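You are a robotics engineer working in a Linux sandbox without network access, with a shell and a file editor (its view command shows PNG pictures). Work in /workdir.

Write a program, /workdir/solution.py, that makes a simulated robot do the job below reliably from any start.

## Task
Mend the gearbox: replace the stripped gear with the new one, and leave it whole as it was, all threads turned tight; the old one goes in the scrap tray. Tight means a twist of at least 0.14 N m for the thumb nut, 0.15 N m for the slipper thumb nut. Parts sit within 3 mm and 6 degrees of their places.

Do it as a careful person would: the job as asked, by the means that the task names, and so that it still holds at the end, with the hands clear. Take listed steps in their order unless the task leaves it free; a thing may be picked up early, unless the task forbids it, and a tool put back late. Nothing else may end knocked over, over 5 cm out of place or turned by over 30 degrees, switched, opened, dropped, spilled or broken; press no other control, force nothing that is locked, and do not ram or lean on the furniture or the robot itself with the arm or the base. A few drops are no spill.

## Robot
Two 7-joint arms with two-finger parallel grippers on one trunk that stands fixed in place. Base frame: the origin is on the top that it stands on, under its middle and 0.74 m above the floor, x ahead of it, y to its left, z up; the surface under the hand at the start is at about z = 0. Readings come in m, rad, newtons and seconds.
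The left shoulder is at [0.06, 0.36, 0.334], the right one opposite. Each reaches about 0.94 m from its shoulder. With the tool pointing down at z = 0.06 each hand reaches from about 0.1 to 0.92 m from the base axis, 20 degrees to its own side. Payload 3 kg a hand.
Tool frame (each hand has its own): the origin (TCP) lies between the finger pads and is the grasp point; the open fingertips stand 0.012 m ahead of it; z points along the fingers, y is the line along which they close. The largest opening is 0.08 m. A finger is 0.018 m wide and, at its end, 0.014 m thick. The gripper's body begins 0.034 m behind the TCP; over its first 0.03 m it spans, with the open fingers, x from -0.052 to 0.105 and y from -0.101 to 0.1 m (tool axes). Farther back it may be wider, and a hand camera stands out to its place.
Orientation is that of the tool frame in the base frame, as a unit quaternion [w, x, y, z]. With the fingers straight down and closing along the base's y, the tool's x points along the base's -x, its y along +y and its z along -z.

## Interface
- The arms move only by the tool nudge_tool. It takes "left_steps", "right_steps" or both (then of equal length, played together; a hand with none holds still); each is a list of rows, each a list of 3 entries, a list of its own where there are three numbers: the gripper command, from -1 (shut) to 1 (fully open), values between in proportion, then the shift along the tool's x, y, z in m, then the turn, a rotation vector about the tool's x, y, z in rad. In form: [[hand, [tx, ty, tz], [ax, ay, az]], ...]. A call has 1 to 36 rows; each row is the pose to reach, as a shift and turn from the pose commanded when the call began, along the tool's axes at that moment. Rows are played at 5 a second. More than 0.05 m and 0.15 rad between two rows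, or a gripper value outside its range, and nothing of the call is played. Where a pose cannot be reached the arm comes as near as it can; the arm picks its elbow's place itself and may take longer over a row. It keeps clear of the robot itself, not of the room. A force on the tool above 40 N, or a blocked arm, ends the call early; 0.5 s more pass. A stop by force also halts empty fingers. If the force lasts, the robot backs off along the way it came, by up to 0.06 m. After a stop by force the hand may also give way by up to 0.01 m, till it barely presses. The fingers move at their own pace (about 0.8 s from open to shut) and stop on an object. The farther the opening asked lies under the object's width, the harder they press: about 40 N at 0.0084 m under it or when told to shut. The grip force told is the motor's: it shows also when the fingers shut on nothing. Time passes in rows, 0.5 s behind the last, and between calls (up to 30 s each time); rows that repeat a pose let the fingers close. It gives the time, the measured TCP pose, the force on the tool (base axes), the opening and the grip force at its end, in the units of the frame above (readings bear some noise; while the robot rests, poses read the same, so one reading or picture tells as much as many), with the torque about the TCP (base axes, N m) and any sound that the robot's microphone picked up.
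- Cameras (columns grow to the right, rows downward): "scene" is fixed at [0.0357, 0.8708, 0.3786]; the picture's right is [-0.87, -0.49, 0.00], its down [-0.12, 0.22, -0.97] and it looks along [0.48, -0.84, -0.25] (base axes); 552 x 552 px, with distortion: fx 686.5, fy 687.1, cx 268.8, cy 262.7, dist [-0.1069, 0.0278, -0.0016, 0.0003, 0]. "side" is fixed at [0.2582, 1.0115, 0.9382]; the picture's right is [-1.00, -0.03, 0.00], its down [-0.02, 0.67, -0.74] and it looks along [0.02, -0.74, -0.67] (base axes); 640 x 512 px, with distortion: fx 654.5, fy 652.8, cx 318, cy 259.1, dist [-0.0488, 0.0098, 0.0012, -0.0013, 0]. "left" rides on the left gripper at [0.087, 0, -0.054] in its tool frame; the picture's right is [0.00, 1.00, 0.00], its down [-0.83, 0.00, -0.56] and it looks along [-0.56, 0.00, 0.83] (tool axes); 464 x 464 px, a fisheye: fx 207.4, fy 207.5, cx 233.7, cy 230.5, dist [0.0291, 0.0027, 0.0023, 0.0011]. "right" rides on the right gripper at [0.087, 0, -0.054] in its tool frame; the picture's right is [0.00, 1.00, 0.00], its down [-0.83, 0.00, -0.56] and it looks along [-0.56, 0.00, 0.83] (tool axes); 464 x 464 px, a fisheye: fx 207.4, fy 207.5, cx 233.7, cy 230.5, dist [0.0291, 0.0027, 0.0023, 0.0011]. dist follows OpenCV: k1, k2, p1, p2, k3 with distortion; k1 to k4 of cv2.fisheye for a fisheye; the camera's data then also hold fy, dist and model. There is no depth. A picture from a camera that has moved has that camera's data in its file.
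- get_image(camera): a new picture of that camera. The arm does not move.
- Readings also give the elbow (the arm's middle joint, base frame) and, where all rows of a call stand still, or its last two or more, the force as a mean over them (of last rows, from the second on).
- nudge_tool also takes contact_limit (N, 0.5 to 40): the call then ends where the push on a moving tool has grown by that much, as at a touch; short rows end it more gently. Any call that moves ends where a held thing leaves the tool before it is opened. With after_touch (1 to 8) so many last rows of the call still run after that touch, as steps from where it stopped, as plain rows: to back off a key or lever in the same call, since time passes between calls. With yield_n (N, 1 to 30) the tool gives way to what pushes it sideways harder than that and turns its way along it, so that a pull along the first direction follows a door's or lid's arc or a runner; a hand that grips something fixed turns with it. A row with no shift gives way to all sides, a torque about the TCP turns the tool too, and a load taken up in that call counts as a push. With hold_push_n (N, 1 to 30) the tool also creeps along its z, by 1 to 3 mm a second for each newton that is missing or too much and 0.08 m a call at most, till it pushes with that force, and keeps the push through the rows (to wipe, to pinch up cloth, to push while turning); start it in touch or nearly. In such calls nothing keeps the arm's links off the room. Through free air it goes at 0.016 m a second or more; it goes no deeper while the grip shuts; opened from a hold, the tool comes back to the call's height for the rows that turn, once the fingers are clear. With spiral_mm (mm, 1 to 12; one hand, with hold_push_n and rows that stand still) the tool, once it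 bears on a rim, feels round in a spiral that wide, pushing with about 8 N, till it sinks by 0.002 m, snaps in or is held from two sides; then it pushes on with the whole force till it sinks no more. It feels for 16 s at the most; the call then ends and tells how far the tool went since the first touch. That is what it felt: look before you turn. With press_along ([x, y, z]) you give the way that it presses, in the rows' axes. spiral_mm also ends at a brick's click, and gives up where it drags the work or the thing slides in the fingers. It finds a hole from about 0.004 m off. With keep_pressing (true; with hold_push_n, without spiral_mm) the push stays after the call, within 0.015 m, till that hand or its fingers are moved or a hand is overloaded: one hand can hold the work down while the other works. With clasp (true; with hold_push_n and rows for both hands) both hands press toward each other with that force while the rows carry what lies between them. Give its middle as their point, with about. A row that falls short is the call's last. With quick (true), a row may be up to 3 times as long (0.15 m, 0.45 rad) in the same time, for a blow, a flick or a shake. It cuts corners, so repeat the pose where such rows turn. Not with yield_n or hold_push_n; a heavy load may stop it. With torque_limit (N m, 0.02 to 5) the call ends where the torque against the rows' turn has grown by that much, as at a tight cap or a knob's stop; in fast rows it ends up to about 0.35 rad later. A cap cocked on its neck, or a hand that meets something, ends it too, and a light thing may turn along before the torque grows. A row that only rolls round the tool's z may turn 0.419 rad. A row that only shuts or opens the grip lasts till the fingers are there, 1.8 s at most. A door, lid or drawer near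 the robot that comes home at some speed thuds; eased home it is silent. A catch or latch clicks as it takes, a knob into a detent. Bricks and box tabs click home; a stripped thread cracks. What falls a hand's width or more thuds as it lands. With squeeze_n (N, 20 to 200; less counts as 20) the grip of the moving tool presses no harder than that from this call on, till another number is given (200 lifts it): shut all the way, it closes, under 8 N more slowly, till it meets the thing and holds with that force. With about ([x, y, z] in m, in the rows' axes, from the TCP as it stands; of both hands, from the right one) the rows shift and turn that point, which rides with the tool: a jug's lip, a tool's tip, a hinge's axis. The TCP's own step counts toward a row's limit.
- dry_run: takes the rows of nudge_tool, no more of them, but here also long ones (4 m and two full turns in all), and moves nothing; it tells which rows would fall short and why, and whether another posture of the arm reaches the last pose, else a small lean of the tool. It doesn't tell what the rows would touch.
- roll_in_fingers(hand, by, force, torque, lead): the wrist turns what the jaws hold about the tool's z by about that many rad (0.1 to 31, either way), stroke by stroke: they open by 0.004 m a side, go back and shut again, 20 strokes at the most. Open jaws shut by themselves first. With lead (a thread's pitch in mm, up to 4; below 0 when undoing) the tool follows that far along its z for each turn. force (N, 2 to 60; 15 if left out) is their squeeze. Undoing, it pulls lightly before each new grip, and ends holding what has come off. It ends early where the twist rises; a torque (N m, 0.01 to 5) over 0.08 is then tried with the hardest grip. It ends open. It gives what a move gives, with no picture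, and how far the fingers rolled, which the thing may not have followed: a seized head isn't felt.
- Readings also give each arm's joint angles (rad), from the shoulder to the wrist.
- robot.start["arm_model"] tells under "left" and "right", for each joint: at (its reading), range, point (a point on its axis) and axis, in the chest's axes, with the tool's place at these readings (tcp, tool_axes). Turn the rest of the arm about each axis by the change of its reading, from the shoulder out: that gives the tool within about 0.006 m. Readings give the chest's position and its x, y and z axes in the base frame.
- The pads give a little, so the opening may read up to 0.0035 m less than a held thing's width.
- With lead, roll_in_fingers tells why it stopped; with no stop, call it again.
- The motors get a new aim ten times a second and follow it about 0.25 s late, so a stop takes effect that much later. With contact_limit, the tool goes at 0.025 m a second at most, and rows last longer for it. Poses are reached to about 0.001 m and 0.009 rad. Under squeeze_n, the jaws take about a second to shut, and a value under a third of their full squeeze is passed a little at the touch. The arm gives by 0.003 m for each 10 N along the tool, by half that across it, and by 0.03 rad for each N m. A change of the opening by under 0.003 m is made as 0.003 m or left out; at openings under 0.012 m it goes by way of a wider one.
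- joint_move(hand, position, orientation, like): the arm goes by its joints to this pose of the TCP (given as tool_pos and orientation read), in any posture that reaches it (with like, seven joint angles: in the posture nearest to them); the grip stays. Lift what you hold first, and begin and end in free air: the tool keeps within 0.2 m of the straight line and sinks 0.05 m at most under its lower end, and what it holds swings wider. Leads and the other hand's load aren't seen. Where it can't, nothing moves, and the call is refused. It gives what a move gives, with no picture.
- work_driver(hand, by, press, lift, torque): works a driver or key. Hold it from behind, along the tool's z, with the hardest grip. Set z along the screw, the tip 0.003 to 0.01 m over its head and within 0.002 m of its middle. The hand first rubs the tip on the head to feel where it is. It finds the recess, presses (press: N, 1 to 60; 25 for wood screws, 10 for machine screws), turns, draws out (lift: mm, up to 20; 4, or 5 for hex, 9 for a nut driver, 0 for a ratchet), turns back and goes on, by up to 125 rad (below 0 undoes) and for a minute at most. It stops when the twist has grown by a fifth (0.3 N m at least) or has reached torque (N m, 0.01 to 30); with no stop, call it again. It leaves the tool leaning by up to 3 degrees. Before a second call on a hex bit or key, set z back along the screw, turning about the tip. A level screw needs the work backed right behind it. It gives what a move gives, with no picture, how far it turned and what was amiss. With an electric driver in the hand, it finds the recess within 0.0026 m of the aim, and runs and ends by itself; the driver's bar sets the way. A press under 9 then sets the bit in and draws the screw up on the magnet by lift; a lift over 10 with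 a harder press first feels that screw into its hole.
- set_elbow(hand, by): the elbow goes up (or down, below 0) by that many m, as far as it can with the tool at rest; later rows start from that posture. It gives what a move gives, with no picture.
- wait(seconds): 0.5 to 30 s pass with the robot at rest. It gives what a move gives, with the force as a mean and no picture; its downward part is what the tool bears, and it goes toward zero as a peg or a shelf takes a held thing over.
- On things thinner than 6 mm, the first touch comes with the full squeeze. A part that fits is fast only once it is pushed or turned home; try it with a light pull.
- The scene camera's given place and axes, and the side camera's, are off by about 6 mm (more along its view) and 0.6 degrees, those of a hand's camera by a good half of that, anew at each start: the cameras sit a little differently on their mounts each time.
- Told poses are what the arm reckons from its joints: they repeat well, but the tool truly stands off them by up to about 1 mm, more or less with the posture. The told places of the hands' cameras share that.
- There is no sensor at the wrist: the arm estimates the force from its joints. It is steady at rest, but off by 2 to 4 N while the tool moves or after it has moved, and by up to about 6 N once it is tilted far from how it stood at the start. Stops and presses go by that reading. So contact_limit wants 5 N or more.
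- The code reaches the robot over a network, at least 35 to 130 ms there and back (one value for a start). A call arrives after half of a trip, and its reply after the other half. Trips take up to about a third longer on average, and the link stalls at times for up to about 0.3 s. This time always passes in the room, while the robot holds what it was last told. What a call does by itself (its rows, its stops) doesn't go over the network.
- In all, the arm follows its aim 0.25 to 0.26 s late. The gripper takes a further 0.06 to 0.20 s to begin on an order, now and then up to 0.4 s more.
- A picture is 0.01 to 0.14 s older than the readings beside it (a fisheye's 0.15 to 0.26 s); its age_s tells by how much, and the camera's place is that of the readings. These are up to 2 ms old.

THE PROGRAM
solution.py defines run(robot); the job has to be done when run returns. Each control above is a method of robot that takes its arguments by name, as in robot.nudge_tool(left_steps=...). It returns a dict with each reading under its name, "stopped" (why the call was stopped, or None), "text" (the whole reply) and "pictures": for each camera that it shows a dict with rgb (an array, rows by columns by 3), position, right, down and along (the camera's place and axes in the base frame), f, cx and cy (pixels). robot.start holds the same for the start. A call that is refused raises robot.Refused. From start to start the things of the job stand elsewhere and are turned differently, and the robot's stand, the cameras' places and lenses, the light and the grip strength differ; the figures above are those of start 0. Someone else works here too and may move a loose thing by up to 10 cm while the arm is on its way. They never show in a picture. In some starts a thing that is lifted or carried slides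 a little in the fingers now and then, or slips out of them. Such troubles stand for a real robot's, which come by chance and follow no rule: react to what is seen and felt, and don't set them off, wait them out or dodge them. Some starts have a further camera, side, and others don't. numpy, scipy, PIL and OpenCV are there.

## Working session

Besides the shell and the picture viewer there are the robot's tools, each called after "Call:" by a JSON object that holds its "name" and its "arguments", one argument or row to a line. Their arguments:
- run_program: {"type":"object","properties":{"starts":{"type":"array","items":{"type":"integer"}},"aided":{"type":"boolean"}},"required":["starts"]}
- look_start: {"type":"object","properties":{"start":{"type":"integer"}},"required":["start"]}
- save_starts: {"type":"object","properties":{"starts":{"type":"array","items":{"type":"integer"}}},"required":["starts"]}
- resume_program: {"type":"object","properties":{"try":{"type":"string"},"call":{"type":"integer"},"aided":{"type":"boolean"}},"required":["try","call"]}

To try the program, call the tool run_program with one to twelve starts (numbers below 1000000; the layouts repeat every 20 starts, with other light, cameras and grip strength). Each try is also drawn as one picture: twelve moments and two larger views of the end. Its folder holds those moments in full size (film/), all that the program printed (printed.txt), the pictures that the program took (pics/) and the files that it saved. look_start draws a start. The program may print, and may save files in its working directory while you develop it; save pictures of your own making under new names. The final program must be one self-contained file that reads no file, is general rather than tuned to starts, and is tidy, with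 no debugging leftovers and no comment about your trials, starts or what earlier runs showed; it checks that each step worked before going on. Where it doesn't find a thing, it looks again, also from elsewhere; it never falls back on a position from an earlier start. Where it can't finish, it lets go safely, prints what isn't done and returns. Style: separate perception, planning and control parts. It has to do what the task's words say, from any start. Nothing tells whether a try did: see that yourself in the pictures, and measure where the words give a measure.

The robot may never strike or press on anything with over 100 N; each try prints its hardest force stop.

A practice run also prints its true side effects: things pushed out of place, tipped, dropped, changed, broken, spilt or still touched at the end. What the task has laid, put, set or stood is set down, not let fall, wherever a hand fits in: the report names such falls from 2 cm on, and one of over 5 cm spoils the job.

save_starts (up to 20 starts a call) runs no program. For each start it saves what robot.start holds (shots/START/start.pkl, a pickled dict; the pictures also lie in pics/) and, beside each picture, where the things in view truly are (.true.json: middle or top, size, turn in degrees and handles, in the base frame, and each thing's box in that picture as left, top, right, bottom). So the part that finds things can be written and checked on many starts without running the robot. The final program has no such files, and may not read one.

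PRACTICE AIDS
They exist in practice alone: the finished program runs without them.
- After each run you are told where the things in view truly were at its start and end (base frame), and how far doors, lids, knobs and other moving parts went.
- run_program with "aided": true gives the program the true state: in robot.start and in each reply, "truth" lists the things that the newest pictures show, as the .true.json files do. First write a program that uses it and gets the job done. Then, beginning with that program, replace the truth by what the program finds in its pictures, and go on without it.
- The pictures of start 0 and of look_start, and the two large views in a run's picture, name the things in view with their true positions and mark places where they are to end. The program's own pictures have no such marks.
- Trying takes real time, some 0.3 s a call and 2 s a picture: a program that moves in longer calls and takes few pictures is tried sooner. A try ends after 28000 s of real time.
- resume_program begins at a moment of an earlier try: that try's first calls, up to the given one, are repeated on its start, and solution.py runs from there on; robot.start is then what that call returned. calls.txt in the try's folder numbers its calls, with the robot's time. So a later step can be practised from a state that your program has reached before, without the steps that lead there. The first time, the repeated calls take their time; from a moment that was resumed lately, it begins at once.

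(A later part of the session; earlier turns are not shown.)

View /tmp/sheets/s.png

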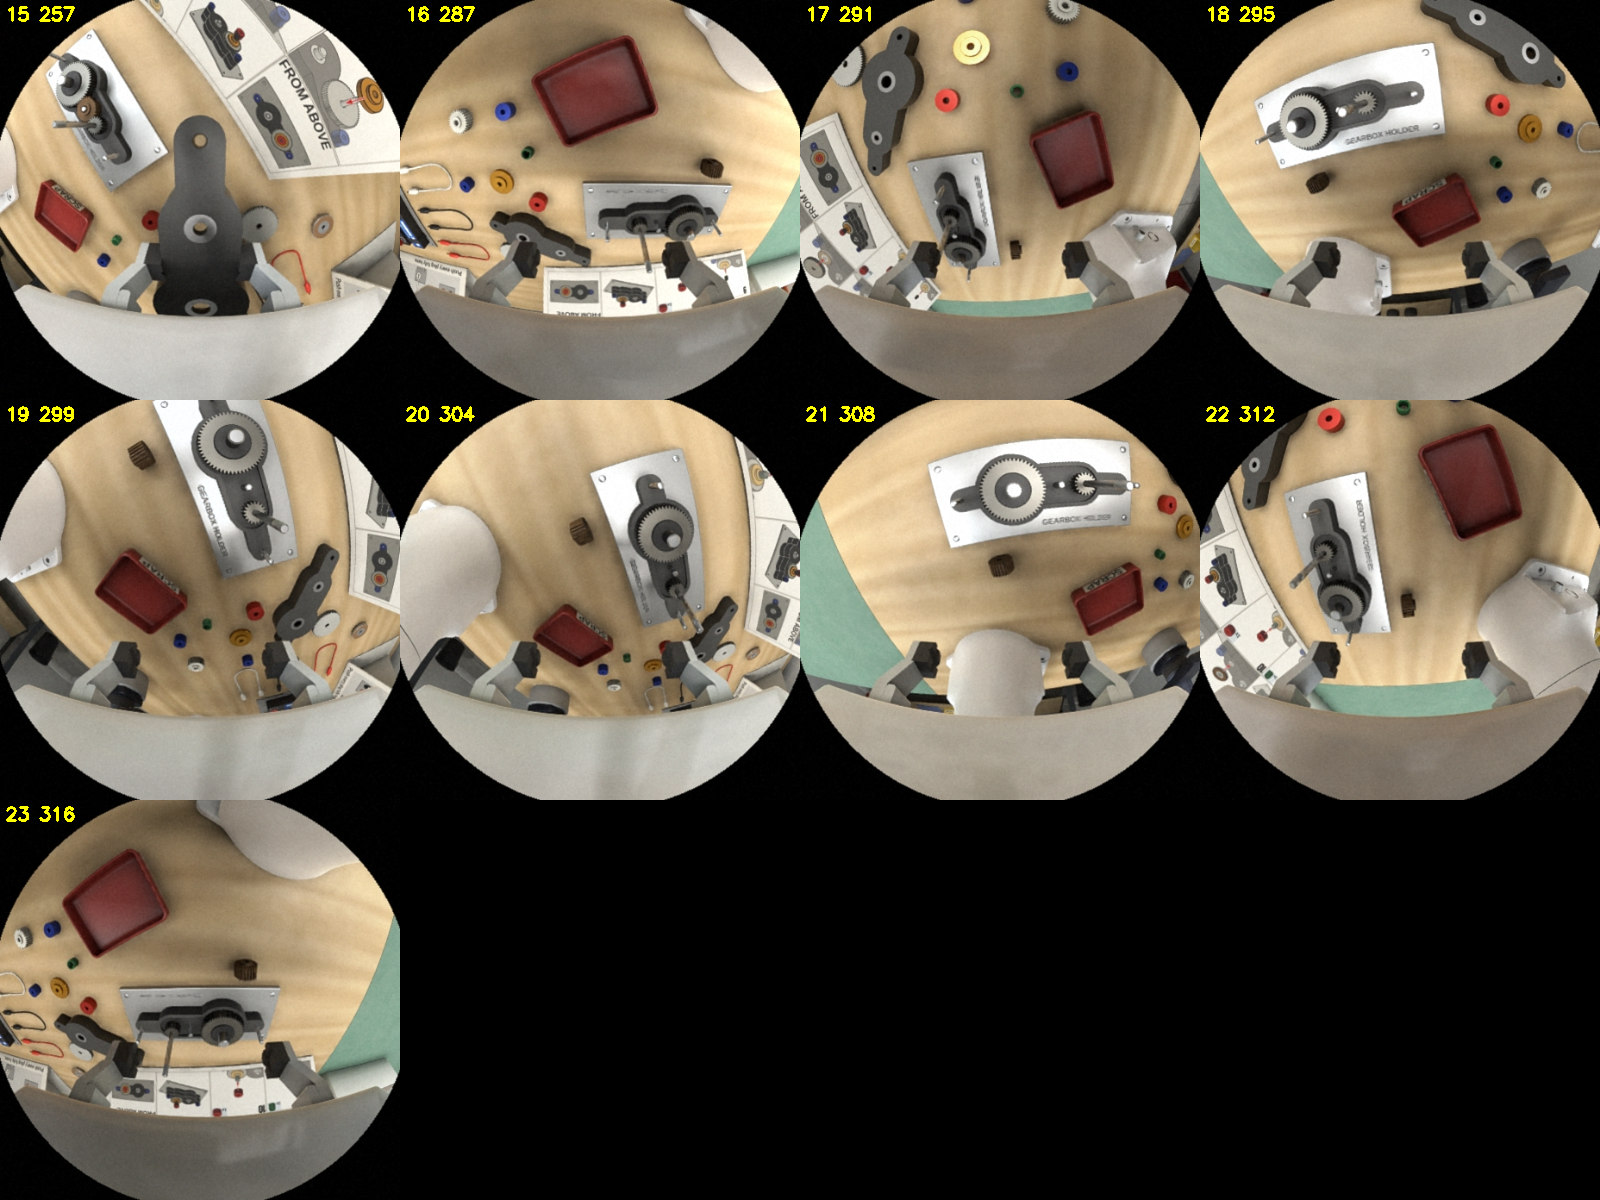

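```bash
cd /workdir && cat src/c_plan.py; sed -n 1,150p src/a_model.py
```

```text
# ======================================================================================
# Planning
# ======================================================================================

TRAVEL_HEIGHT = 0.135       # of the TCP; what it holds then clears the gearbox
MIRROR = {"right": 1.0, "left": -1.0}       # the figures below are the right arm's
SHOULDER = (0.06, -0.36)
CRAMPED = ((*SHOULDER, 0.34), (0.06, 0.36, 0.215), (0.0, 0.0, 0.16))    # circles round the robot's own parts
HUB = np.array([0.27, 0.12])        # over this point the hand has room to turn
WRIST_MIDDLE = np.radians(45)       # the hand's yaw from the arm's bearing when the wrist is half way round
WRIST_SWING = np.radians(150)       # how far it turns from there with ease
STOOP = np.radians(22)              # a greater lean toward the own shoulder brings the forearm down on things
TILT_RANGE = np.radians([-20, 45])  # over which the hand stays off the table while its fingers reach it


@dataclass
class Aim:
    """A pose of the hand. The yaw is not wrapped, since the wrist cannot turn without end."""
    position: np.ndarray
    yaw: float
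    tilt: float = 0.0

    @property
    def pose(self):
        return Pose(np.array(self.position, float), pointing_down(self.yaw, self.tilt))

    def at_height(self, z):
        return Aim(np.array([*self.position[:2], z]), self.yaw, self.tilt)

    def raised(self, by):
        return self.at_height(self.position[2] + by)

    def drawn_back(self, by):
        return Aim(self.pose.at(z=-by).position, self.yaw, self.tilt)

    def inward(self, by):
        """Shifted toward the hub, and so away from the robot's own parts."""
        way = np.array([*(HUB - self.position[:2]), 0.0])
        return Aim(self.position + by * way / max(np.linalg.norm(way), 0.05), self.yaw, self.tilt)


def bearing(position, side="right"):
    return np.arctan2(position[..., 1] - MIRROR[side] * SHOULDER[1], position[..., 0] - SHOULDER[0])


def wrist_turn(position, yaw, side="right"):
    return yaw - bearing(position, side) - MIRROR[side] * WRIST_MIDDLE


def stoop(position, yaw, tilt):
    """How far the hand leans toward its own shoulder."""
    return -tilt * np.cos(yaw - bearing(position))


def in_wrist_range(position, yaw):
    """The same yaw, less the whole turns that the wrist cannot make."""
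    return yaw - TURN * np.round(wrist_turn(position, yaw) / TURN)


def grip_aim(kind, pose, yaw=None):
    """Where the hand is when it holds a thing at this pose; a round thing can be held at any yaw."""
    yaw = in_wrist_range(pose.position, pose.yaw + np.pi / 2) if yaw is None else yaw
    return Aim(pose.at(y=kind.grip_y, z=kind.grip_height).position, yaw, kind.tilt)


def held_pose(kind, aim):
    """The pose of the thing that the hand holds at this aim."""
    return Pose(np.array(aim.position), spin(aim.yaw - np.pi / 2)).at(y=-kind.grip_y, z=-kind.grip_height)


def open_width(kind):
    return kind.width + 2 * kind.play


def hand_room(clearance, aim, opening):
    return clearance(aim.position + hand_points(opening) @ aim.pose.rotation.T).min()


def between(start, goal, count):
    """So many aims on the straight way from the start to the goal, which is the last of them."""
    return [Aim(start.position + (goal.position - start.position) * share, start.yaw + (goal.yaw - start.yaw) * share,
                start.tilt + (goal.tilt - start.tilt) * share) for share in np.arange(1, count + 1) / count]


def routes(start, goal, clearance=None):
    """Ways from one aim in the air to another, as lists of corners: straight, or turning over the hub.

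    Those that keep the hand off tall things come first.
    """
    hub = np.array([*HUB, max(start.position[2], goal.position[2])])
    ways = [[goal], [Aim(hub, start.yaw, start.tilt), Aim(hub, goal.yaw, goal.tilt), goal]]

    def room(way):
        return min(hand_room(clearance, aim, 0.08) for a, b in zip([start, *way], way) for aim in between(a, b, 12))

    return sorted(ways, key=lambda way: -min(room(way), 0.0)) if clearance else ways


def rank_aims(aims, clearance, opening, yaw_now):
    """The aims in the order of the room that they leave the hand, and then of the turn that they need."""
    return sorted(aims, key=lambda a: (abs(wrist_turn(a.position, a.yaw)) > WRIST_SWING,
                                       0.002 * abs(a.yaw - yaw_now) - min(hand_room(clearance, a, opening), 0.016)))


def grasps(terrain, kind, pose, yaw_now):
    """The ways to take hold of a thing on the table, the best first."""
    yaws = [None] if kind.period else np.radians(np.arange(-30, 256, 15))
    clearance = terrain.clearance(without=terrain.plan(pose, kind.prisms, 0.007))
    return rank_aims([grip_aim(kind, pose, yaw) for yaw in yaws], clearance, open_width(kind), yaw_now)


def tray_aims(terrain, kind, tray, yaw_now):
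    """The ways to set a thing down in the middle of the tray, with the fingers along its length.

    Each has a twin with the hand upright, which needs less room beside the robot's own parts.
    """
    yaws = [in_wrist_range(tray.position, tray.yaw + half + off)
            for half in (0, np.pi) for off in np.radians([0, -20, 20])]
    upright = replace(kind, tilt=0.0, grip_height=kind.grip_height + kind.width / 2 * np.sin(kind.tilt))
    aims = [grip_aim(held, tray.at(z=TRAY_FLOOR), yaw) for yaw in yaws for held in (kind, upright)]
    return rank_aims(aims, terrain.clearance(without=terrain.plan(tray, TRAY.prisms, 0.015)), open_width(kind), yaw_now)


def resting_places(terrain, kind, gearbox, kept, yaw_now, side="right", count=40):
    """Aims that set a thing down on free table near the gearbox, the best first; kept cells are left free."""
    spots = ground_grid((0.11, 0.52), (-0.16, 0.42), 0.01).reshape(-1, 3)
    for_thing, for_hand = terrain.clearance(kept=kept), terrain.clearance()
    elbow_room = np.min([np.hypot(spots[:, 0] - x, spots[:, 1] - MIRROR[side] * y) - radius
                         for x, y, radius in CRAMPED], axis=0)
    free = (for_thing(spots) > kind.width / 2) & (elbow_room > 0)
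    spots, elbow_room = spots[free], elbow_room[free]
    crowding = np.maximum(0.04 - elbow_room, 0)
    outline = np.unique(kind.rims * [1, 1, 0], axis=0)
    sweep = np.array([(0.11 * np.cos(a), 0.11 * np.sin(a), TRAVEL_HEIGHT + 0.034) for a in np.arange(12) * TURN / 12])
    overhead = for_hand(spots[:, None] + sweep).min(axis=1)
    distance = np.linalg.norm(spots - gearbox.position, axis=1)
    choices = []
    for yaw in MIRROR[side] * np.radians(np.arange(0, 241, 15 if kind.period else 30)):
        pose = Pose.flat(0, 0, 0, yaw - np.pi / 2)
        aim = grip_aim(kind, pose, yaw)
        gap = for_thing(spots[:, None] + outline @ pose.rotation.T).min(axis=1)
        room = for_hand(spots[:, None] + aim.position + hand_points(open_width(kind)) @ aim.pose.rotation.T).min(axis=1)
        least = np.minimum(np.minimum(gap, room), overhead + 0.01)
        merit = (np.minimum(gap, 0.026) + np.minimum(room, 0.022) + 4 * np.minimum(least, 0.012)
                 - 0.06 * distance - 0.15 * crowding - 0.002 * abs(yaw - yaw_now))
        usable = ((least > 0.003) & (np.abs(wrist_turn(spots, yaw, side)) < WRIST_SWING)
                  & (stoop(spots, yaw, kind.tilt) < np.minimum(STOOP, elbow_room / 0.2)))
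        choices += [(merit[i], Aim(spots[i] + aim.position, yaw, kind.tilt)) for i in np.nonzero(usable)[0]]
    chosen = []
    for _, aim in sorted(choices, key=lambda c: -c[0]):
        if all(np.linalg.norm(aim.position - a.position) + 0.03 * abs(aim.yaw - a.yaw) > 0.025 for a in chosen):
            chosen.append(aim)
        if len(chosen) == count:
            break
    return chosen


def levelled(kind, pose, aim):
    """A thing gripped at this aim, as a kind that is put down as near to level as the hand can turn it.

    With it comes a measure of how far it then is from coming to rest upright.
    """
    in_hand = pose.seen_from(aim.pose)
    tipping = np.arctan2(kind.width, kind.height) - np.radians(15)

    def unrest(tilt):
        angle = Pose(in_hand.position, pointing_down(0.0, tilt) @ in_hand.rotation).lean
        off_level = min(angle, np.pi - angle)
        return off_level + 1.2 * (off_level > tipping) + 0.6 * (angle > off_level and not kind.two_sided)

    tilt = min(np.linspace(*TILT_RANGE, 14), key=unrest)
    points = np.vstack([in_hand.position + kind.rims @ in_hand.rotation.T, hand_points(kind.width) + 0.002 * UP])
    return replace(kind, tilt=tilt, grip_height=-(points @ pointing_down(0.0, tilt)[2]).min()), unrest(tilt)


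def rescue_grips(kind, pose, things, surroundings, tried):
    """The ways to take a thing that lies anyhow, the best first: each an aim and the kind as it is then held."""
    # The posts are thickened, so that they cannot pass between the hand's points.
    posts = [replace(p, radius=0.011) for p in HOUSING if p.high > 0.05]
    things = [*things, (things[0][0], posts)]

    def clearance(points):
        return np.minimum(free_space(points, things), surroundings(points))

    def way(grip_y, width, yaw, tilt, depth):
        waist = pose.at(y=grip_y, z=kind.waist).position
        skew = abs(pose.rotation[:, 2] @ spin(yaw)[:, 1])
        gripped = replace(kind, width=width * np.sqrt(1 - skew ** 2) + kind.height * skew, grip_y=grip_y, play=0.006)
        aim = Aim(waist, yaw, tilt).drawn_back(depth)
        held, unrest = levelled(gripped, pose, aim)
        insecure = (depth / 0.011) ** 2 + 2 * min(skew, 1.2 - skew) + 8 * abs(grip_y - kind.grip_y)
        overturn = max(abs(wrist_turn(waist, yaw)) - WRIST_SWING, 0)
        awkward = 0.15 * abs(tilt) + 3 * overturn + 1.5 * (stoop(waist, yaw, tilt) > STOOP)
        room = hand_room(clearance, aim, open_width(gripped))
        cramped = -np.interp(room, (-0.05, 0.0, 0.0015, 0.01), (-25.0, 0.0, 0.4, 0.55))
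        again = sum(np.linalg.norm(aim.position - a.position) < 0.01 and abs(yaw - a.yaw) < 0.4 for a in tried)
        return unrest + insecure + awkward + cramped + again, aim, held

    grips = [(kind.grip_y, kind.width), *kind.other_grips]
    yaws = [in_wrist_range(pose.position, pose.yaw + np.pi / 2)] if kind.period else np.radians(np.arange(-40, 256, 10))
    ways = [min((way(*grip, yaw, tilt, depth) for depth in (0.002, 0.005, 0.007, 0.009, 0.0105)), key=itemgetter(0))
            for grip, yaw, tilt in product(grips, yaws, np.linspace(*TILT_RANGE, 7))]
    return [(aim, held) for _, aim, held in sorted(ways, key=itemgetter(0))]


def taking_grip(kind, pose, giving):
    """The pose in which the other hand takes an upturned thing from the giving one, and the kind as then held.

    It comes from the opposite side, with its fingers across the giver's or, on a long thing, beside them.
    """
    given_y = pose.local(giving.position)[1]
    grip_y = max(kind.grip_y, kind.grip_y - 0.022, key=lambda y: abs(y - given_y)) if kind.period else 0.0
    held = replace(kind, tilt=0.0, grip_height=max(kind.waist + 0.007, 0.014), grip_y=grip_y)
    square = giving.turned(np.cross(giving.rotation[:, 2], pose.rotation[:, 2]), 0.0).rotation
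    axes = square @ np.diag([1.0, -1.0, -1.0]) @ spin(0.0 if kind.period else np.pi / 2)
    return Pose(pose.at(y=grip_y, z=kind.waist + 0.007).position, axes), held


def circle_aims(terrain, spot, yaw_now):
    """For each of four sides, the views of a spot that there is room for, the closest first."""
    clearance, inward = terrain.clearance(), (HUB - spot[:2]) / max(np.linalg.norm(HUB - spot[:2]), 0.15)
    stations = [np.array([*(spot[:2] + back * inward), TRAVEL_HEIGHT + up])
                for back, up in ((0, 0), (0.05, 0), (0, 0.045), (0.1, 0), (0.1, 0.045), (0.15, 0), (0.15, 0.09))]
    sides = [[Aim(station, yaw) for station in stations if hand_room(clearance, Aim(station, yaw), 0.08) > 0.006]
             for yaw in np.radians([0, 85, 170, 250])]
    return sides if yaw_now < 2.2 else sides[::-1]


def search_spots(here):
    """This spot, and then spots all over the table, the nearest first."""
    spots = [np.array([x, y]) for x in (0.18, 0.40) for y in (-0.08, 0.14, 0.36)]
    return [here[:2], *sorted(spots, key=lambda spot: np.linalg.norm(spot - here[:2]))]


def survey_aims():
    """High views that cover the table between them."""
    return [Aim(np.array(position), *np.radians(angles)) for position, angles in (
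        ((0.40, 0.10, 0.34), (0, 25)), ((0.27, -0.06, 0.30), (90, 10)),
        ((0.42, 0.12, 0.33), (180, 10)), ((0.30, 0.20, 0.30), (255, 10)))]


def calibration_aims(gearbox):
    """Close views of the gearbox from its four sides."""
    return [Aim(gearbox.at(y=y, z=TRAVEL_HEIGHT).position,
                in_wrist_range(gearbox.position, gearbox.yaw + np.radians(yaw)))
            for y, yaw in ((-0.04, 255), (0.02, 180), (0.03, 90), (-0.03, 0))]


"""Mend the gearbox: strip it down, swap the idler gear, scrap the old one and build it up again.

The right arm does the work and looks through its own hand camera; the left arm stands aside.
The file has five parts: the model of the things, perception, planning, control and the job.
Lengths are in metres and angles in radians.
"""
from contextlib import suppress
from dataclasses import dataclass, field, replace
from functools import partial
from itertools import chain, groupby, product
from operator import itemgetter

import cv2
import numpy as np
from scipy import ndimage, optimize
from scipy.spatial.transform import Rotation

TURN = 2 * np.pi
UP = np.array([0.0, 0.0, 1.0])
WORK_AREA = ((0.0, 0.68), (-0.32, 0.56))        # x and y ranges of the table that is mapped
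ROBOT_FRONT = 0.19                              # the x up to which the robot's own parts stand on it


class Failure(Exception):
    """A step that could not be done."""


def spin(yaw):
    return Rotation.from_euler("z", yaw).as_matrix()


def wrap(angle, period=TURN):
    return (angle + period / 2) % period - period / 2


# ======================================================================================
# Model of the things
# ======================================================================================

@dataclass(frozen=True)
class Prism:
    """An upright cylinder, drawn out over a rectangle (x0, y0, x1, y1), with its paints."""
    low: float
    high: float
    radius: float
    face: str
    wall: str = None
    core: tuple = (0.0, 0.0, 0.0, 0.0)

    def level_distance(self, points):
        plan = points[..., :2]
        return np.linalg.norm(plan - np.clip(plan, self.core[:2], self.core[2:]), axis=-1) - self.radius


def disc(z, radius, paint, y=0.0):
    """A round mark on a level face."""
    return Prism(z, z, radius, paint, core=(0.0, y, 0.0, y))


def bore(height, radius, paint="hole"):
    """A hole as it shows on the top and on the bottom."""
    return disc(height + 2e-5, radius, paint), disc(-2e-5, radius, paint)


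@dataclass(frozen=True)
class Kind:
    """What a thing looks like and how it is held. Its origin is the middle of its foot."""
    prisms: tuple
    width: float            # across the grip
    height: float
    grip_height: float = 0.015      # of the TCP over the foot
    grip_y: float = 0.0
    tilt: float = 0.0       # lean of the hand that keeps its body off the slipper shaft
    play: float = 0.008     # room on each side between the thing and the open fingers
    squeeze: float = 20.0   # N; light things are carried in a light grip
    period: float = 0.0     # least turn after which it looks the same; 0 for round things
    two_sided: bool = False     # whether it looks the same upside down
    hub: bool = False           # whether a low hub on its top is all that tells its two sides apart
    other_grips: tuple = ()     # further places where a long thing can be taken, each a grip_y and a width

    @property
    def waist(self):
        """The height of the middle of its widest part."""
        widest = max(self.prisms, key=lambda p: p.radius)
        return (widest.low + widest.high) / 2

    @property
    def rims(self):
        """Points on its edges."""
        return np.array([(p.radius * np.cos(a), y + p.radius * np.sin(a), z) for p in self.prisms if p.high > p.low
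                         for y in np.unique(np.linspace(p.core[1], p.core[3], 7)) for z in (p.low, p.high)
                         for a in np.arange(12) * TURN / 12])

    @property
    def reach(self):
        return max(np.hypot(max(-p.core[0], p.core[2]), max(-p.core[1], p.core[3])) + p.radius
                   for p in self.prisms)


def paints_of(prisms):
    return {paint for p in prisms for paint in (p.face, p.wall) if paint}


def gear_kind(paint, wall, **sides):
    prisms = (Prism(0, 0.014, 0.0127, paint, wall), Prism(0.014, 0.017, 0.006, paint), *bore(0.017, 0.0028))
    return Kind(prisms, 0.027, 0.017, grip_height=0.0195, tilt=np.radians(15), play=0.0065, **sides)


STUD_Y, SHAFT_Y, IDLER_Y, DIFFERENTIAL_Y = 0.075, -0.034, -0.011, 0.029
SHAFT_TOP = 0.098

SLIPPER_NUT = Kind((Prism(0, 0.014, 0.012, "red"), *bore(0.014, 0.003)), 0.024, 0.014, two_sided=True)
THUMB_NUT = Kind((Prism(0, 0.014, 0.010, "blue"), *bore(0.014, 0.0025)), 0.020, 0.014, two_sided=True)
SPRING = Kind((Prism(0, 0.014, 0.007, "green"), *bore(0.014, 0.0042, "any")),
              0.014, 0.014, two_sided=True)
PRESSURE_PLATE = Kind((Prism(0, 0.005, 0.018, "orange"), Prism(0.005, 0.010, 0.010, "orange"),
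                       *bore(0.010, 0.003)), 0.036, 0.010, grip_height=0.014, hub=True)
SPUR_GEAR = Kind((Prism(0, 0.008, 0.0267, "grey", "shade"), *bore(0.008, 0.003)),
                 0.055, 0.008, grip_height=0.0145, two_sided=True)
INNER_PLATE = Kind((Prism(0, 0.005, 0.008, "grey", "any"), Prism(0.005, 0.010, 0.020, "grey", "any"),
                    disc(0.01001, 0.0188, "brown"), disc(0.010015, 0.0108, "grey"), *bore(0.010, 0.003)),
                   0.040, 0.010, grip_height=0.017, tilt=np.radians(15))
OLD_GEAR = gear_kind("brown", "brown", two_sided=True)
NEW_GEAR = gear_kind("white", "shade", hub=True)
COVER = Kind((Prism(0, 0.022, 0.011, "black", core=(0, -STUD_Y, 0, STUD_Y)),
              Prism(0, 0.022, 0.0206, "black", core=(0, SHAFT_Y, 0, DIFFERENTIAL_Y)),
              Prism(0, 0.022, 0.033, "black", core=(0, DIFFERENTIAL_Y, 0, DIFFERENTIAL_Y)),
              disc(0.02201, 0.008, "grey", SHAFT_Y), disc(0.02202, 0.004, "any", SHAFT_Y),
              disc(0.02201, 0.011, "grey", DIFFERENTIAL_Y), disc(0.02202, 0.0065, "any", DIFFERENTIAL_Y)),
             0.0413, 0.022, grip_height=0.0195, grip_y=-0.008, tilt=np.radians(15), play=0.0075, squeeze=45.0,
             period=TURN, other_grips=((SHAFT_Y, 0.0413), (DIFFERENTIAL_Y, 0.066), (-0.068, 0.022), (0.073, 0.022)))
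TRAY = Kind((Prism(0, 0.022, 0.006, "red", core=(-0.034, -0.044, 0.034, 0.044)),), 0.08, 0.022, period=np.pi)
TRAY_FLOOR = 0.004
TRAY_SHELL = (replace(TRAY.prisms[0], high=TRAY_FLOOR),
              *(Prism(0, TRAY.height, 0.003, "red", core=core) for x, y in ((0.038, 0.048), (-0.038, -0.048))
                for core in ((x, -0.048, x, 0.048), (-0.038, y, 0.038, y))))

# What stays fixed to the table when the parts are off: holder, housing, differential, shaft and studs.
# Its y axis runs from stud to stud.
HOUSING = (Prism(0, 0.008, 0.002, "shade", core=(-0.048, -0.098, 0.048, 0.098)),
           *(replace(p, low=0.008, high=0.026) for p in COVER.prisms[:3]),
           *(Prism(0.026, top, radius, "shade", core=(0, y, 0, y)) for y, radius, top in (
               (DIFFERENTIAL_Y, 0.026, 0.041), (DIFFERENTIAL_Y, 0.006, 0.056), (SHAFT_Y, 0.011, 0.041),
               (SHAFT_Y, 0.003, SHAFT_TOP), (STUD_Y, 0.003, 0.055), (-STUD_Y, 0.003, 0.055))))

# The room that the whole gearbox takes up.
ENVELOPE = (HOUSING[0],
            *(Prism(0.008, 0.048, p.radius + 0.002, "any", core=p.core) for p in COVER.prisms[:3]),
            Prism(0.048, 0.066, 0.028, "any", core=(0, SHAFT_Y, 0, SHAFT_Y)),
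            Prism(0.066, 0.104, 0.013, "any", core=(0, SHAFT_Y, 0, SHAFT_Y)),
```

```bash
cd /workdir && ls && cmp solution.py keep/solution_045.py && wc -l src/*.py solution.py && ls -d runs/045* 2>/dev/null || ls -d */ 
```

```text
__pycache__
build.sh
dev
keep
lay.py
m_scene.png
m_side.png
mont.py
pics
runs
shots
solution.py
src
start0
t1.png
t2.png
   255 src/a_model.py
   558 src/b_percept.py
   248 src/c_plan.py
   258 src/d_control.py
   464 src/e_job.py
  1783 solution.py
  3566 total
runs/045_start340
runs/045_start341
runs/045_start342
runs/045_start343
runs/045_start344
runs/045_start345
runs/045_start346
runs/045_start347
runs/045_start348
runs/045_start349
runs/045_start350
runs/045_start351
```

```bash
cd /workdir && cat src/e_job.py
```

```text
# ======================================================================================
# The job
# ======================================================================================

TRIES = 5
LOOK_HEIGHT = 0.10
RUN_UP = 0.07       # the way along its fingers by which the hand comes to a part that has got away
TIGHT = 0.25        # N m; the task asks for 0.14 and 0.15
FIRM = 35           # N; with this squeeze the fingers slip on a tight nut long before its thread gives
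FIRMER = 45         # N; for a nut on which they slip before that twist shows
THREAD_TURNS = 6.2  # of each nut, from its first thread to its seat
BODY_CLEAR = SHAFT_TOP - 0.034      # from this height of the TCP on, the hand's body passes over the shaft
LEFT_PARKING = Aim(np.array([0.48, 0.50, 0.58]), 0.0)
LEFT_POSTURE = [0.87, -0.55, -0.82, 1.74, -0.40, 1.78, 0.04]        # turns its shoulder away from the right hand
MEETING = Aim(np.array([0.44, 0.0, 0.38]), -np.pi / 2, np.pi / 2)    # of the right hand when it passes a part over
MEETING_POSTURE = [0.4, -0.09, 0.0, 2.51, 1.9, 1.3, 0.0]
APART = {"right": Aim(np.array([0.44, -0.26, 0.36]), 0.0), "left": Aim(np.array([0.43, 0.28, 0.35]), 0.0)}
APART_POSTURE = [0.1, -0.4, 0.0, 2.45, 0.0, 1.1, 0.1]


class Job:
    def __init__(self, robot):
        self.arm, self.left = Arm(robot, "right"), Arm(robot, "left")
        self.stack = gearbox_parts()
        self.old = Part("stripped gear", OLD_GEAR, IDLER_Y, 0.0222, 0.041)
        self.new = Part("new gear", NEW_GEAR, IDLER_Y, 0.0222, 0.041, home=False)
        self.tray = Part("scrap tray", TRAY, 0.0, 0.0, 0.0, home=False)
        self.camera = self.gearbox = self.terrain = self.cover_spot = None

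    def steps(self):
        yield "find the gearbox, the new gear and the scrap tray", self.survey
        for part in self.stack:
            yield f"take off the {part.name}", partial(self.transfer, part, self.set_aside)
        yield "put the stripped gear in the scrap tray", partial(self.transfer, self.old, self.scrap)
        for part in [self.new, *reversed(self.stack)]:
            yield f"fit the {part.name}", partial(self.transfer, part, self.fit)
        yield "check the result", self.inspect

    # ---- looking

    def look(self):
        """Take a picture, bring the map up to date, and give the view with the pixels that hide the table."""
        picture = self.arm.picture()
        self.camera = self.camera or Camera(picture)
        view = View(picture, self.camera, self.arm.pose, self.arm.opening)
        if self.terrain:
            hidden = view.blind | view.silhouette(self.gearbox, ENVELOPE, grow=2)
            if self.arm.held:
                hidden |= view.silhouette(held_pose(self.arm.held, self.arm.aim), self.arm.held.prisms, grow=14)
            self.terrain.update(view, hidden)
        return view

    def look_from(self, aim):
        self.arm.travel(aim, settle=2)
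        return self.look()

    def views_round(self, spot):
        """Views of a spot from as many sides as the hand can get to."""
        for aims in circle_aims(self.terrain, spot, self.arm.aim.yaw):
            aim = next(filter(self.arm.route, aims), None)
            if aim is not None:
                yield self.look_from(aim)

    def park_left(self):
        self.left.rise(0.36)
        self.left.travel(LEFT_PARKING)
        self.left.swing_to(LEFT_PARKING.pose, LEFT_POSTURE)

    def survey(self):
        self.arm.rise(0.36)
        self.park_left()
        views = []
        for nudge in (0.0, 0.03, -0.03):
            self.arm.rise(0.3)
            views += [self.look_from(replace(aim, position=aim.position + [0, nudge, abs(nudge)]))
                      for aim in survey_aims()]
            rough = find_gearbox(views)
            if rough is not None:
                close = calibration_aims(rough)
                self.arm.travel(close[0].at_height(0.3))
                views += [self.look_from(aim) for aim in close]
                self.gearbox = calibrate(self.camera, views, rough)
            if self.gearbox is not None:
                break
        else:
            raise Failure("the gearbox was not found")
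        self.terrain = self.arm.terrain = self.left.terrain = Terrain(views, self.gearbox)
        for part in (self.new, self.tray):
            if not any(self.spot(part, view) for view in views):
                self.look_for(part)
        self.cover_spot = held_pose(COVER, self.resting_aim(self.arm, COVER, self.gearbox.yaw + np.pi / 2))

    def spot(self, part, view):
        """Look in this view for a part on the table, first where it was; note its place and say if it is there."""
        hidden = view.blind | view.silhouette(self.gearbox, ENVELOPE, grow=1)
        twins = [p.place for p in self.stack if p.kind is part.kind and p is not part and p.place is not None]

        def plain(seen, likeness, apart):
            return (seen.likeness > likeness and seen.apart > apart and seen.on_table > 0.4 and seen.seen > 0.7
                    and all(np.linalg.norm(seen.pose.position - twin.position) > 0.012 for twin in twins))

        found = [] if part.place is None else [sight(view, part.kind, part.place, hidden)]
        found = ([s for s in found if plain(s, 0.55, 0.65)]
                 or [s for s in search(view, part.kind, hidden) if plain(s, 0.65, 0.87)])
        if found:
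            self.moved(part, found[0].pose)
        return bool(found)

    def moved(self, part, place):
        """Note that a part now rests here, or with None that it has left the table."""
        if part.place is not None:
            self.terrain.mark(part.kind, part.place, False)
        if place is not None:
            self.terrain.mark(part.kind, place, True)
        part.place = place

    def look_for(self, part):
        """Look for a thing that stands on the table, from high up and then from close by."""
        self.arm.rise(0.3)
        high = map(self.look_from, filter(self.arm.route, survey_aims()))
        if not any(self.spot(part, view) for view in chain(high, *map(self.views_round, search_spots(HUB)))):
            raise Failure(f"the {part.name} was not found")

    def things(self, but):
        """The gearbox as it stands and what rests on the table but this part, each as a pose and prisms."""
        others = [part for part in (*self.stack, self.old, self.new) if part is not but]
        return [(self.gearbox, gearbox_prisms(others)), (self.tray.place, TRAY_SHELL),
                *((part.place, part.kind.prisms) for part in others if part.place is not None)]

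    def obstacles(self, part, pose):
        """The same as the hand has to mind them: the tray counts as solid unless the part at this pose lies in it."""
        return self.things(part) + ([] if self.in_tray(pose) else [(self.tray.place, TRAY.prisms)])

    def look_round(self, part, spot):
        """The pose of a part that lies in any way near this spot, or None."""
        self.arm.grip = grip_command(0.08)
        views, seat = list(self.views_round(spot)), self.seat_of(part)
        return None if len(views) < 2 else locate(
            views, part.kind, self.things(part), self.terrain, [(c - 0.17, c + 0.17) for c in spot[:2]],
            [seat] if np.linalg.norm(seat.position[:2] - spot[:2]) < 0.03 else [])

    def find(self, part, spots):
        """The pose of a part that has got away, seen from right round it if the hand can get there, or None."""
        for spot in spots:
            pose = self.look_round(part, spot)
            if pose is not None:
                far = np.linalg.norm(pose.position[:2] - spot[:2]) > 0.05
                return far and self.look_round(part, pose.position) or pose
        return None

    def seat_of(self, part):
        return self.gearbox.at(y=part.station, z=part.seat)

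    def shows_home(self, part, view):
        """Say whether this view shows the part in its place; a nut that sits too high shows off to the side."""
        seat = self.seat_of(part)
        if part.pitch:
            seen = sight(view, part.kind, seat, view.blind)
            return seen.likeness > 0.4 and np.linalg.norm(seen.pose.position - seat.position) < 0.0022
        return Fit(view, part.kind, seat, view.blind).judge(seat).likeness > 0.3

    def in_tray(self, pose):
        inside = (0.03, 0.04, 0.021)
        return pose is not None and (np.abs(self.tray.place.local(pose.at(z=0.008).position)) < inside).all()

    def shows_scrapped(self, view):
        """Say whether this view shows the old gear in the tray."""
        if not self.spot(self.tray, view):
            return False
        found = [sight(view, OLD_GEAR, self.old.place, view.blind), *search(view, OLD_GEAR, view.blind, TRAY_FLOOR)]
        return any(s.likeness > 0.5 and self.in_tray(s.pose) for s in found)

    # ---- moving parts

    def kept_free(self):
        """The cells that are left free for the hand round the new gear and the tray, and for the cover."""
        wanted = [(self.new.place, NEW_GEAR, 0.018), (self.tray.place, TRAY, 0.004), (self.cover_spot, COVER, 0.0)]
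        return sum(self.terrain.plan(pose, kind.prisms, margin)
                   for pose, kind, margin in wanted if pose is not None) > 0

    def resting_aim(self, arm, kind, yaw_now):
        """The best aim within this arm's reach for setting a thing down on the table."""
        return arm.first_in_reach(resting_places(self.terrain, kind, self.gearbox, self.kept_free(), yaw_now, arm.side))

    def transfer(self, part, deliver):
        """Take a part from wherever it is and deliver it; after a mishap, find it again and start over."""
        for mishaps in range(TRIES + 1):
            try:
                self.take_off(part) if part.home else self.pick_up(part)
                return deliver(part)
            except (Slipped, Blocked) as mishap:
                if mishaps == TRIES:
                    raise
                print(f"Starting over with the {part.name}: {mishap}.")
            self.recover(part, mishaps)
            if part is self.old and self.in_tray(part.place):
                return None

    def close_on(self, kind, aim):
        """Come down over a part, the last of the way by feel."""
        self.arm.move(aim.raised(kind.height + 0.006))
        self.arm.move(aim, step=0.005, contact_limit=10)

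    def take_off(self, part):
        kind = part.kind
        aim = grip_aim(kind, self.seat_of(part), self.gearbox.yaw + part.swing[0] if part.pitch else None)
        if part.pitch:
            aim = aim.raised(max(0.0, BODY_CLEAR - aim.position[2]))
        self.arm.grip = grip_command(open_width(kind))
        self.arm.travel(aim)
        self.close_on(kind, aim)
        if part.pitch:
            self.unscrew(part)
        self.arm.take(kind)
        self.arm.move(self.arm.aim.at_height(part.entry + kind.grip_height + 0.008), step=0.004, contact_limit=15)
        part.home = False
        self.arm.rise()

    def pick_up(self, part):
        kind, aim = part.kind, None
        for _ in range(TRIES):
            expected = part.place
            aim = self.arm.first_in_reach(grasps(self.terrain, kind, expected, self.arm.aim.yaw))
            self.arm.grip = grip_command(open_width(kind))
            self.arm.travel(aim)
            self.arm.move(aim.at_height(LOOK_HEIGHT), settle=2)
            if not self.spot(part, self.look()):
                raise Slipped(f"the {part.name} is not where it was")
            if np.linalg.norm(part.place.position - expected.position) < 0.006:
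                break
        else:
            raise Failure(f"the {part.name} does not keep still")
        self.close_on(kind, grip_aim(kind, part.place, None if kind.period else aim.yaw))
        self.arm.take(kind)
        self.moved(part, None)
        self.arm.rise()

    def set_down(self, part, arm, aim):
        kind = arm.held
        arm.move(aim.raised(0.03))
        arm.glide(aim, step=0.005, contact_limit=8)
        if arm.height > aim.position[2] + 0.012:
            raise Blocked(f"something is under the {part.name}")
        arm.open(open_width(kind), ease=0.001)
        self.moved(part, held_pose(kind, aim))
        arm.rise()

    def set_aside(self, part):
        kind = self.arm.held
        if part.kind is COVER:
            self.cover_spot = None
        for _ in range(TRIES):
            aim = self.resting_aim(self.arm, kind, self.arm.aim.yaw)
            self.look_from(aim)
            taken = self.terrain.loose & (self.terrain.plan(held_pose(kind, aim), kind.prisms, 0.004) > 0)
            if not taken.any() and hand_room(self.terrain.clearance(), aim, open_width(kind)) > 0:
                return self.set_down(part, self.arm, aim)
        raise Failure(f"there is no room for the {part.name}")

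    def scrap(self, part):
        for _ in range(TRIES):
            expected = self.tray.place
            aim = self.arm.first_in_reach(tray_aims(self.terrain, part.kind, expected, self.arm.aim.yaw))
            if not self.spot(self.tray, self.look_from(aim)):
                self.look_for(self.tray)
                self.arm.travel(aim)
            if np.linalg.norm(self.tray.place.position - expected.position) < 0.008:
                break
        else:
            raise Failure("the scrap tray does not keep still")
        shift = self.tray.place.position - expected.position
        self.set_down(part, self.arm, replace(aim, position=aim.position + shift))
        if not self.shows_scrapped(self.look()):
            raise Slipped(f"the {part.name} is not in the scrap tray")

    def fit(self, part):
        kind = part.kind
        home = grip_aim(kind, self.seat_of(part), self.gearbox.yaw + part.swing[1] if part.pitch else None)
        entry = home.at_height(part.entry + kind.grip_height)
        deep_enough = entry.position[2] + 0.002 if part.pitch else home.position[2] + 0.004
        self.arm.travel(home)
        self.arm.move(entry.raised(0.008), step=0.02)
        self.arm.shut(max(FIRM, kind.squeeze))
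        for width in (3, 4, 6):
            self.arm.feel_in(6 if part.pitch else 9, width)
            if self.arm.height < deep_enough:
                break
        else:
            raise Blocked(f"the {part.name} does not go home")
        if part.pitch:
            self.screw_down(part, home)
        self.arm.open(open_width(kind))
        part.home = True
        self.arm.rise(settle=2)
        if not self.shows_home(part, self.look()):
            raise Slipped(f"the {part.name} is not in its place")

    # ---- threads

    def unscrew(self, part):
        """Undo the nut between the fingers, stroke by stroke, until it follows a light pull."""
        swing = part.swing[1] - part.swing[0]
        self.arm.take(part.kind, HARDEST)
        self.arm.roll(-swing, part.pitch, loaded=True)
        for stroke in range(1, int(14 * TURN / swing)):
            if stroke * swing > (THREAD_TURNS - 0.9) * TURN and self.arm.comes_away():
                return
            self.arm.stroke(-swing, part.pitch, part.kind.width + 0.010, HARDEST)
        raise Failure(f"the {part.name} does not come off")

    def start_thread(self, part, home, swing):
        """Turn the nut under a light push and pull at it. One that slides down to its seat instead is upside down."""
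        self.arm.roll(swing, hold_push_n=4)
        slid_down = self.arm.height < home.position[2] + 0.002
        if self.arm.comes_away(0.006 if slid_down else 0.0045):
            if slid_down:
                upturned = held_pose(part.kind, self.arm.aim).overturned(part.kind.waist)
                self.turn_over(part, upturned.seen_from(self.arm.command))
            raise Blocked(f"the {part.name} does not take the thread")

    def screw_down(self, part, home):
        """Start the nut, run it down its whole thread, and turn on until it stops three strokes in a row."""
        swing, loose = part.swing[1] - part.swing[0], part.kind.width + 0.010
        lowest = max(home.position[2], BODY_CLEAR) + 0.001
        self.start_thread(part, home, swing)
        for _ in range(int(THREAD_TURNS * TURN / swing)):
            self.arm.stroke(swing, part.pitch * (self.arm.height > lowest), loose, FIRM)
        stops = 0
        for squeeze in [FIRM] * 5 + [FIRMER] * 15:
            self.arm.wind_back(home.yaw - self.arm.aim.yaw, loose)
            self.arm.move(home.at_height(lowest))
            self.arm.take(part.kind, squeeze)
            stops = 0 if self.arm.roll(swing, loaded=True, torque_limit=TIGHT) else stops + 1
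            if stops == 3:
                return
        raise Failure(f"the {part.name} does not come tight")

    # ---- mishaps

    def recover(self, part, earlier_mishaps):
        """Free the hand, find the part, and see to it that it is on its post or stands upright on the table.

        A part that is not seen is next felt for at its place in the gearbox.
        """
        tried = []
        for _ in range(2 * TRIES):
            try:
                if self.arm.held:
                    self.set_aside(part)
                self.arm.let_go()
                spots = search_spots((part.place or self.arm.pose).position)
                self.moved(part, None)
                pose = self.find(part, spots if earlier_mishaps or tried else spots[:1])
                if pose is None and earlier_mishaps > 2:
                    raise Failure(f"the {part.name} has got away and is not to be found")
                part.home = pose is None or self.on_post(part, pose)
                if part.home:
                    return None
                if part is self.old and self.in_tray(pose):
                    return self.moved(part, pose)
                if self.stands_free(part, pose) and (tried or earlier_mishaps < 2):
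                    return self.moved(part, Pose.flat(*pose.position[:2], 0.0, pose.yaw))
                self.rescue(part, pose, tried)
            except (Slipped, Blocked):
                continue
        raise Failure(f"the {part.name} could not be set upright")

    def on_post(self, part, pose):
        off = self.seat_of(part).local(pose.position)
        highest = 0.012 if part.pitch else 0.004
        return np.linalg.norm(off[:2]) < 0.004 and pose.lean < 0.17 and -0.004 < off[2] < highest

    def stands_free(self, part, pose):
        """Say whether a part stands upright on the table, clear of the other things and with room for the hand."""
        kind, place = part.kind, Pose.flat(*pose.position[:2], 0.0, pose.yaw)
        clearance = partial(free_space, things=self.obstacles(part, pose))
        outline = (pose.position + kind.rims @ pose.rotation.T) * [1, 1, 0] + 0.007 * UP
        aim = grasps(self.terrain, kind, place, self.arm.aim.yaw)[0]
        return (pose.lean < 0.17 and abs(pose.position[2]) < 0.0035 and clearance(outline).min() > 0.006
                and hand_room(clearance, aim, open_width(kind)) > 0.001)

    def rescue(self, part, pose, tried):
        """Take a part that lies anyhow, in a way that lets it be put down nearer to upright."""
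        upturned = pose.lean > np.pi - 0.17 and abs(pose.position[2] - part.kind.height) < 0.0035
        if upturned:
            pose = Pose(np.array([*pose.position[:2], part.kind.height]), pointing_down(pose.yaw))
        ways = rescue_grips(part.kind, pose, self.obstacles(part, pose), self.terrain.surroundings(), tried)
        aim, kind = next((way for way in ways if self.arm.can_reach(way[0], RUN_UP)), (None, None))
        if aim is None:
            raise Failure(f"the {part.name} lies out of reach")
        tried.append(aim)
        ready = aim.drawn_back(RUN_UP)
        self.arm.grip = grip_command(open_width(kind))
        self.arm.travel(ready)
        self.arm.move(ready, step=0.005, contact_limit=8)
        self.arm.glide(aim, step=0.0025, contact_limit=8)
        self.arm.shut(kind.squeeze)
        in_hand = pose.seen_from(self.arm.pose)
        self.arm.held = replace(kind, width=self.arm.opening) if self.arm.opening > 0.008 else None
        if not self.arm.glide(ready, step=0.005, contact_limit=15) or not self.arm.held:
            self.arm.held = None
            raise Slipped(f"the {part.name} did not come along")
        if upturned:
            self.turn_over(part, in_hand)

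    def turn_over(self, part, in_hand):
        """Pass an upturned part to the left hand, which can put it down the right way up."""
        right, left = self.arm, self.left
        right.travel(Aim(np.array([*HUB, 0.3]), 0.0))
        right.travel(APART["right"])
        right.swing_to(MEETING.pose, MEETING_POSTURE)
        taking, kind = taking_grip(part.kind, in_hand.carried_by(right.pose), right.pose)
        left.open(open_width(kind))
        left.swing_to(taking.at(z=-0.1), MEETING_POSTURE)
        left.advance(0.1, contact_limit=10)
        left.shut(kind.squeeze)
        if abs(left.opening - kind.width) < 0.004:
            left.held = kind
        releasing = right if left.held else left
        releasing.open(max(releasing.opening, kind.width) + 2 * kind.play)
        left.advance(-0.1)
        for arm in (right, left):
            arm.swing_to(APART[arm.side].pose, APART_POSTURE)
        try:
            if left.held:
                aim = self.resting_aim(left, kind, 0.0)
                left.travel(aim)
                self.set_down(part, left, aim)
        finally:
            left.let_go()
            left.travel(Aim(np.array([*HUB, left.height]), left.aim.yaw))
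            self.park_left()

    # ---- the end

    def inspect(self):
        """Look once more at the nuts, which hold all else, and into the tray."""
        views = [self.look_from(aim) for aim in calibration_aims(self.gearbox)[2:]]
        for part in self.stack:
            if part.pitch and not any(self.shows_home(part, view) for view in views):
                raise Failure(f"the {part.name} is not in its place")
        aims = tray_aims(self.terrain, OLD_GEAR, self.tray.place, self.arm.aim.yaw)
        if not any(self.shows_scrapped(self.look_from(aim)) for aim in aims if self.arm.route(aim)):
            raise Failure("the stripped gear is not seen in the scrap tray")

    def stand_clear(self):
        with suppress(Failure):
            self.arm.let_go()
            self.arm.rise(0.22)


def run(robot):
    job = Job(robot)
    steps = list(job.steps())
    for index, (_, step) in enumerate(steps):
        try:
            step()
        except (Failure, robot.Refused) as trouble:
            print(f"Stopped: {trouble}.")
            print("Not done: " + "; ".join(name for name, _ in steps[index:]) + ".")
            break
    else:
        print("The gearbox is mended and the stripped gear is in the scrap tray.")
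    job.stand_clear()
```

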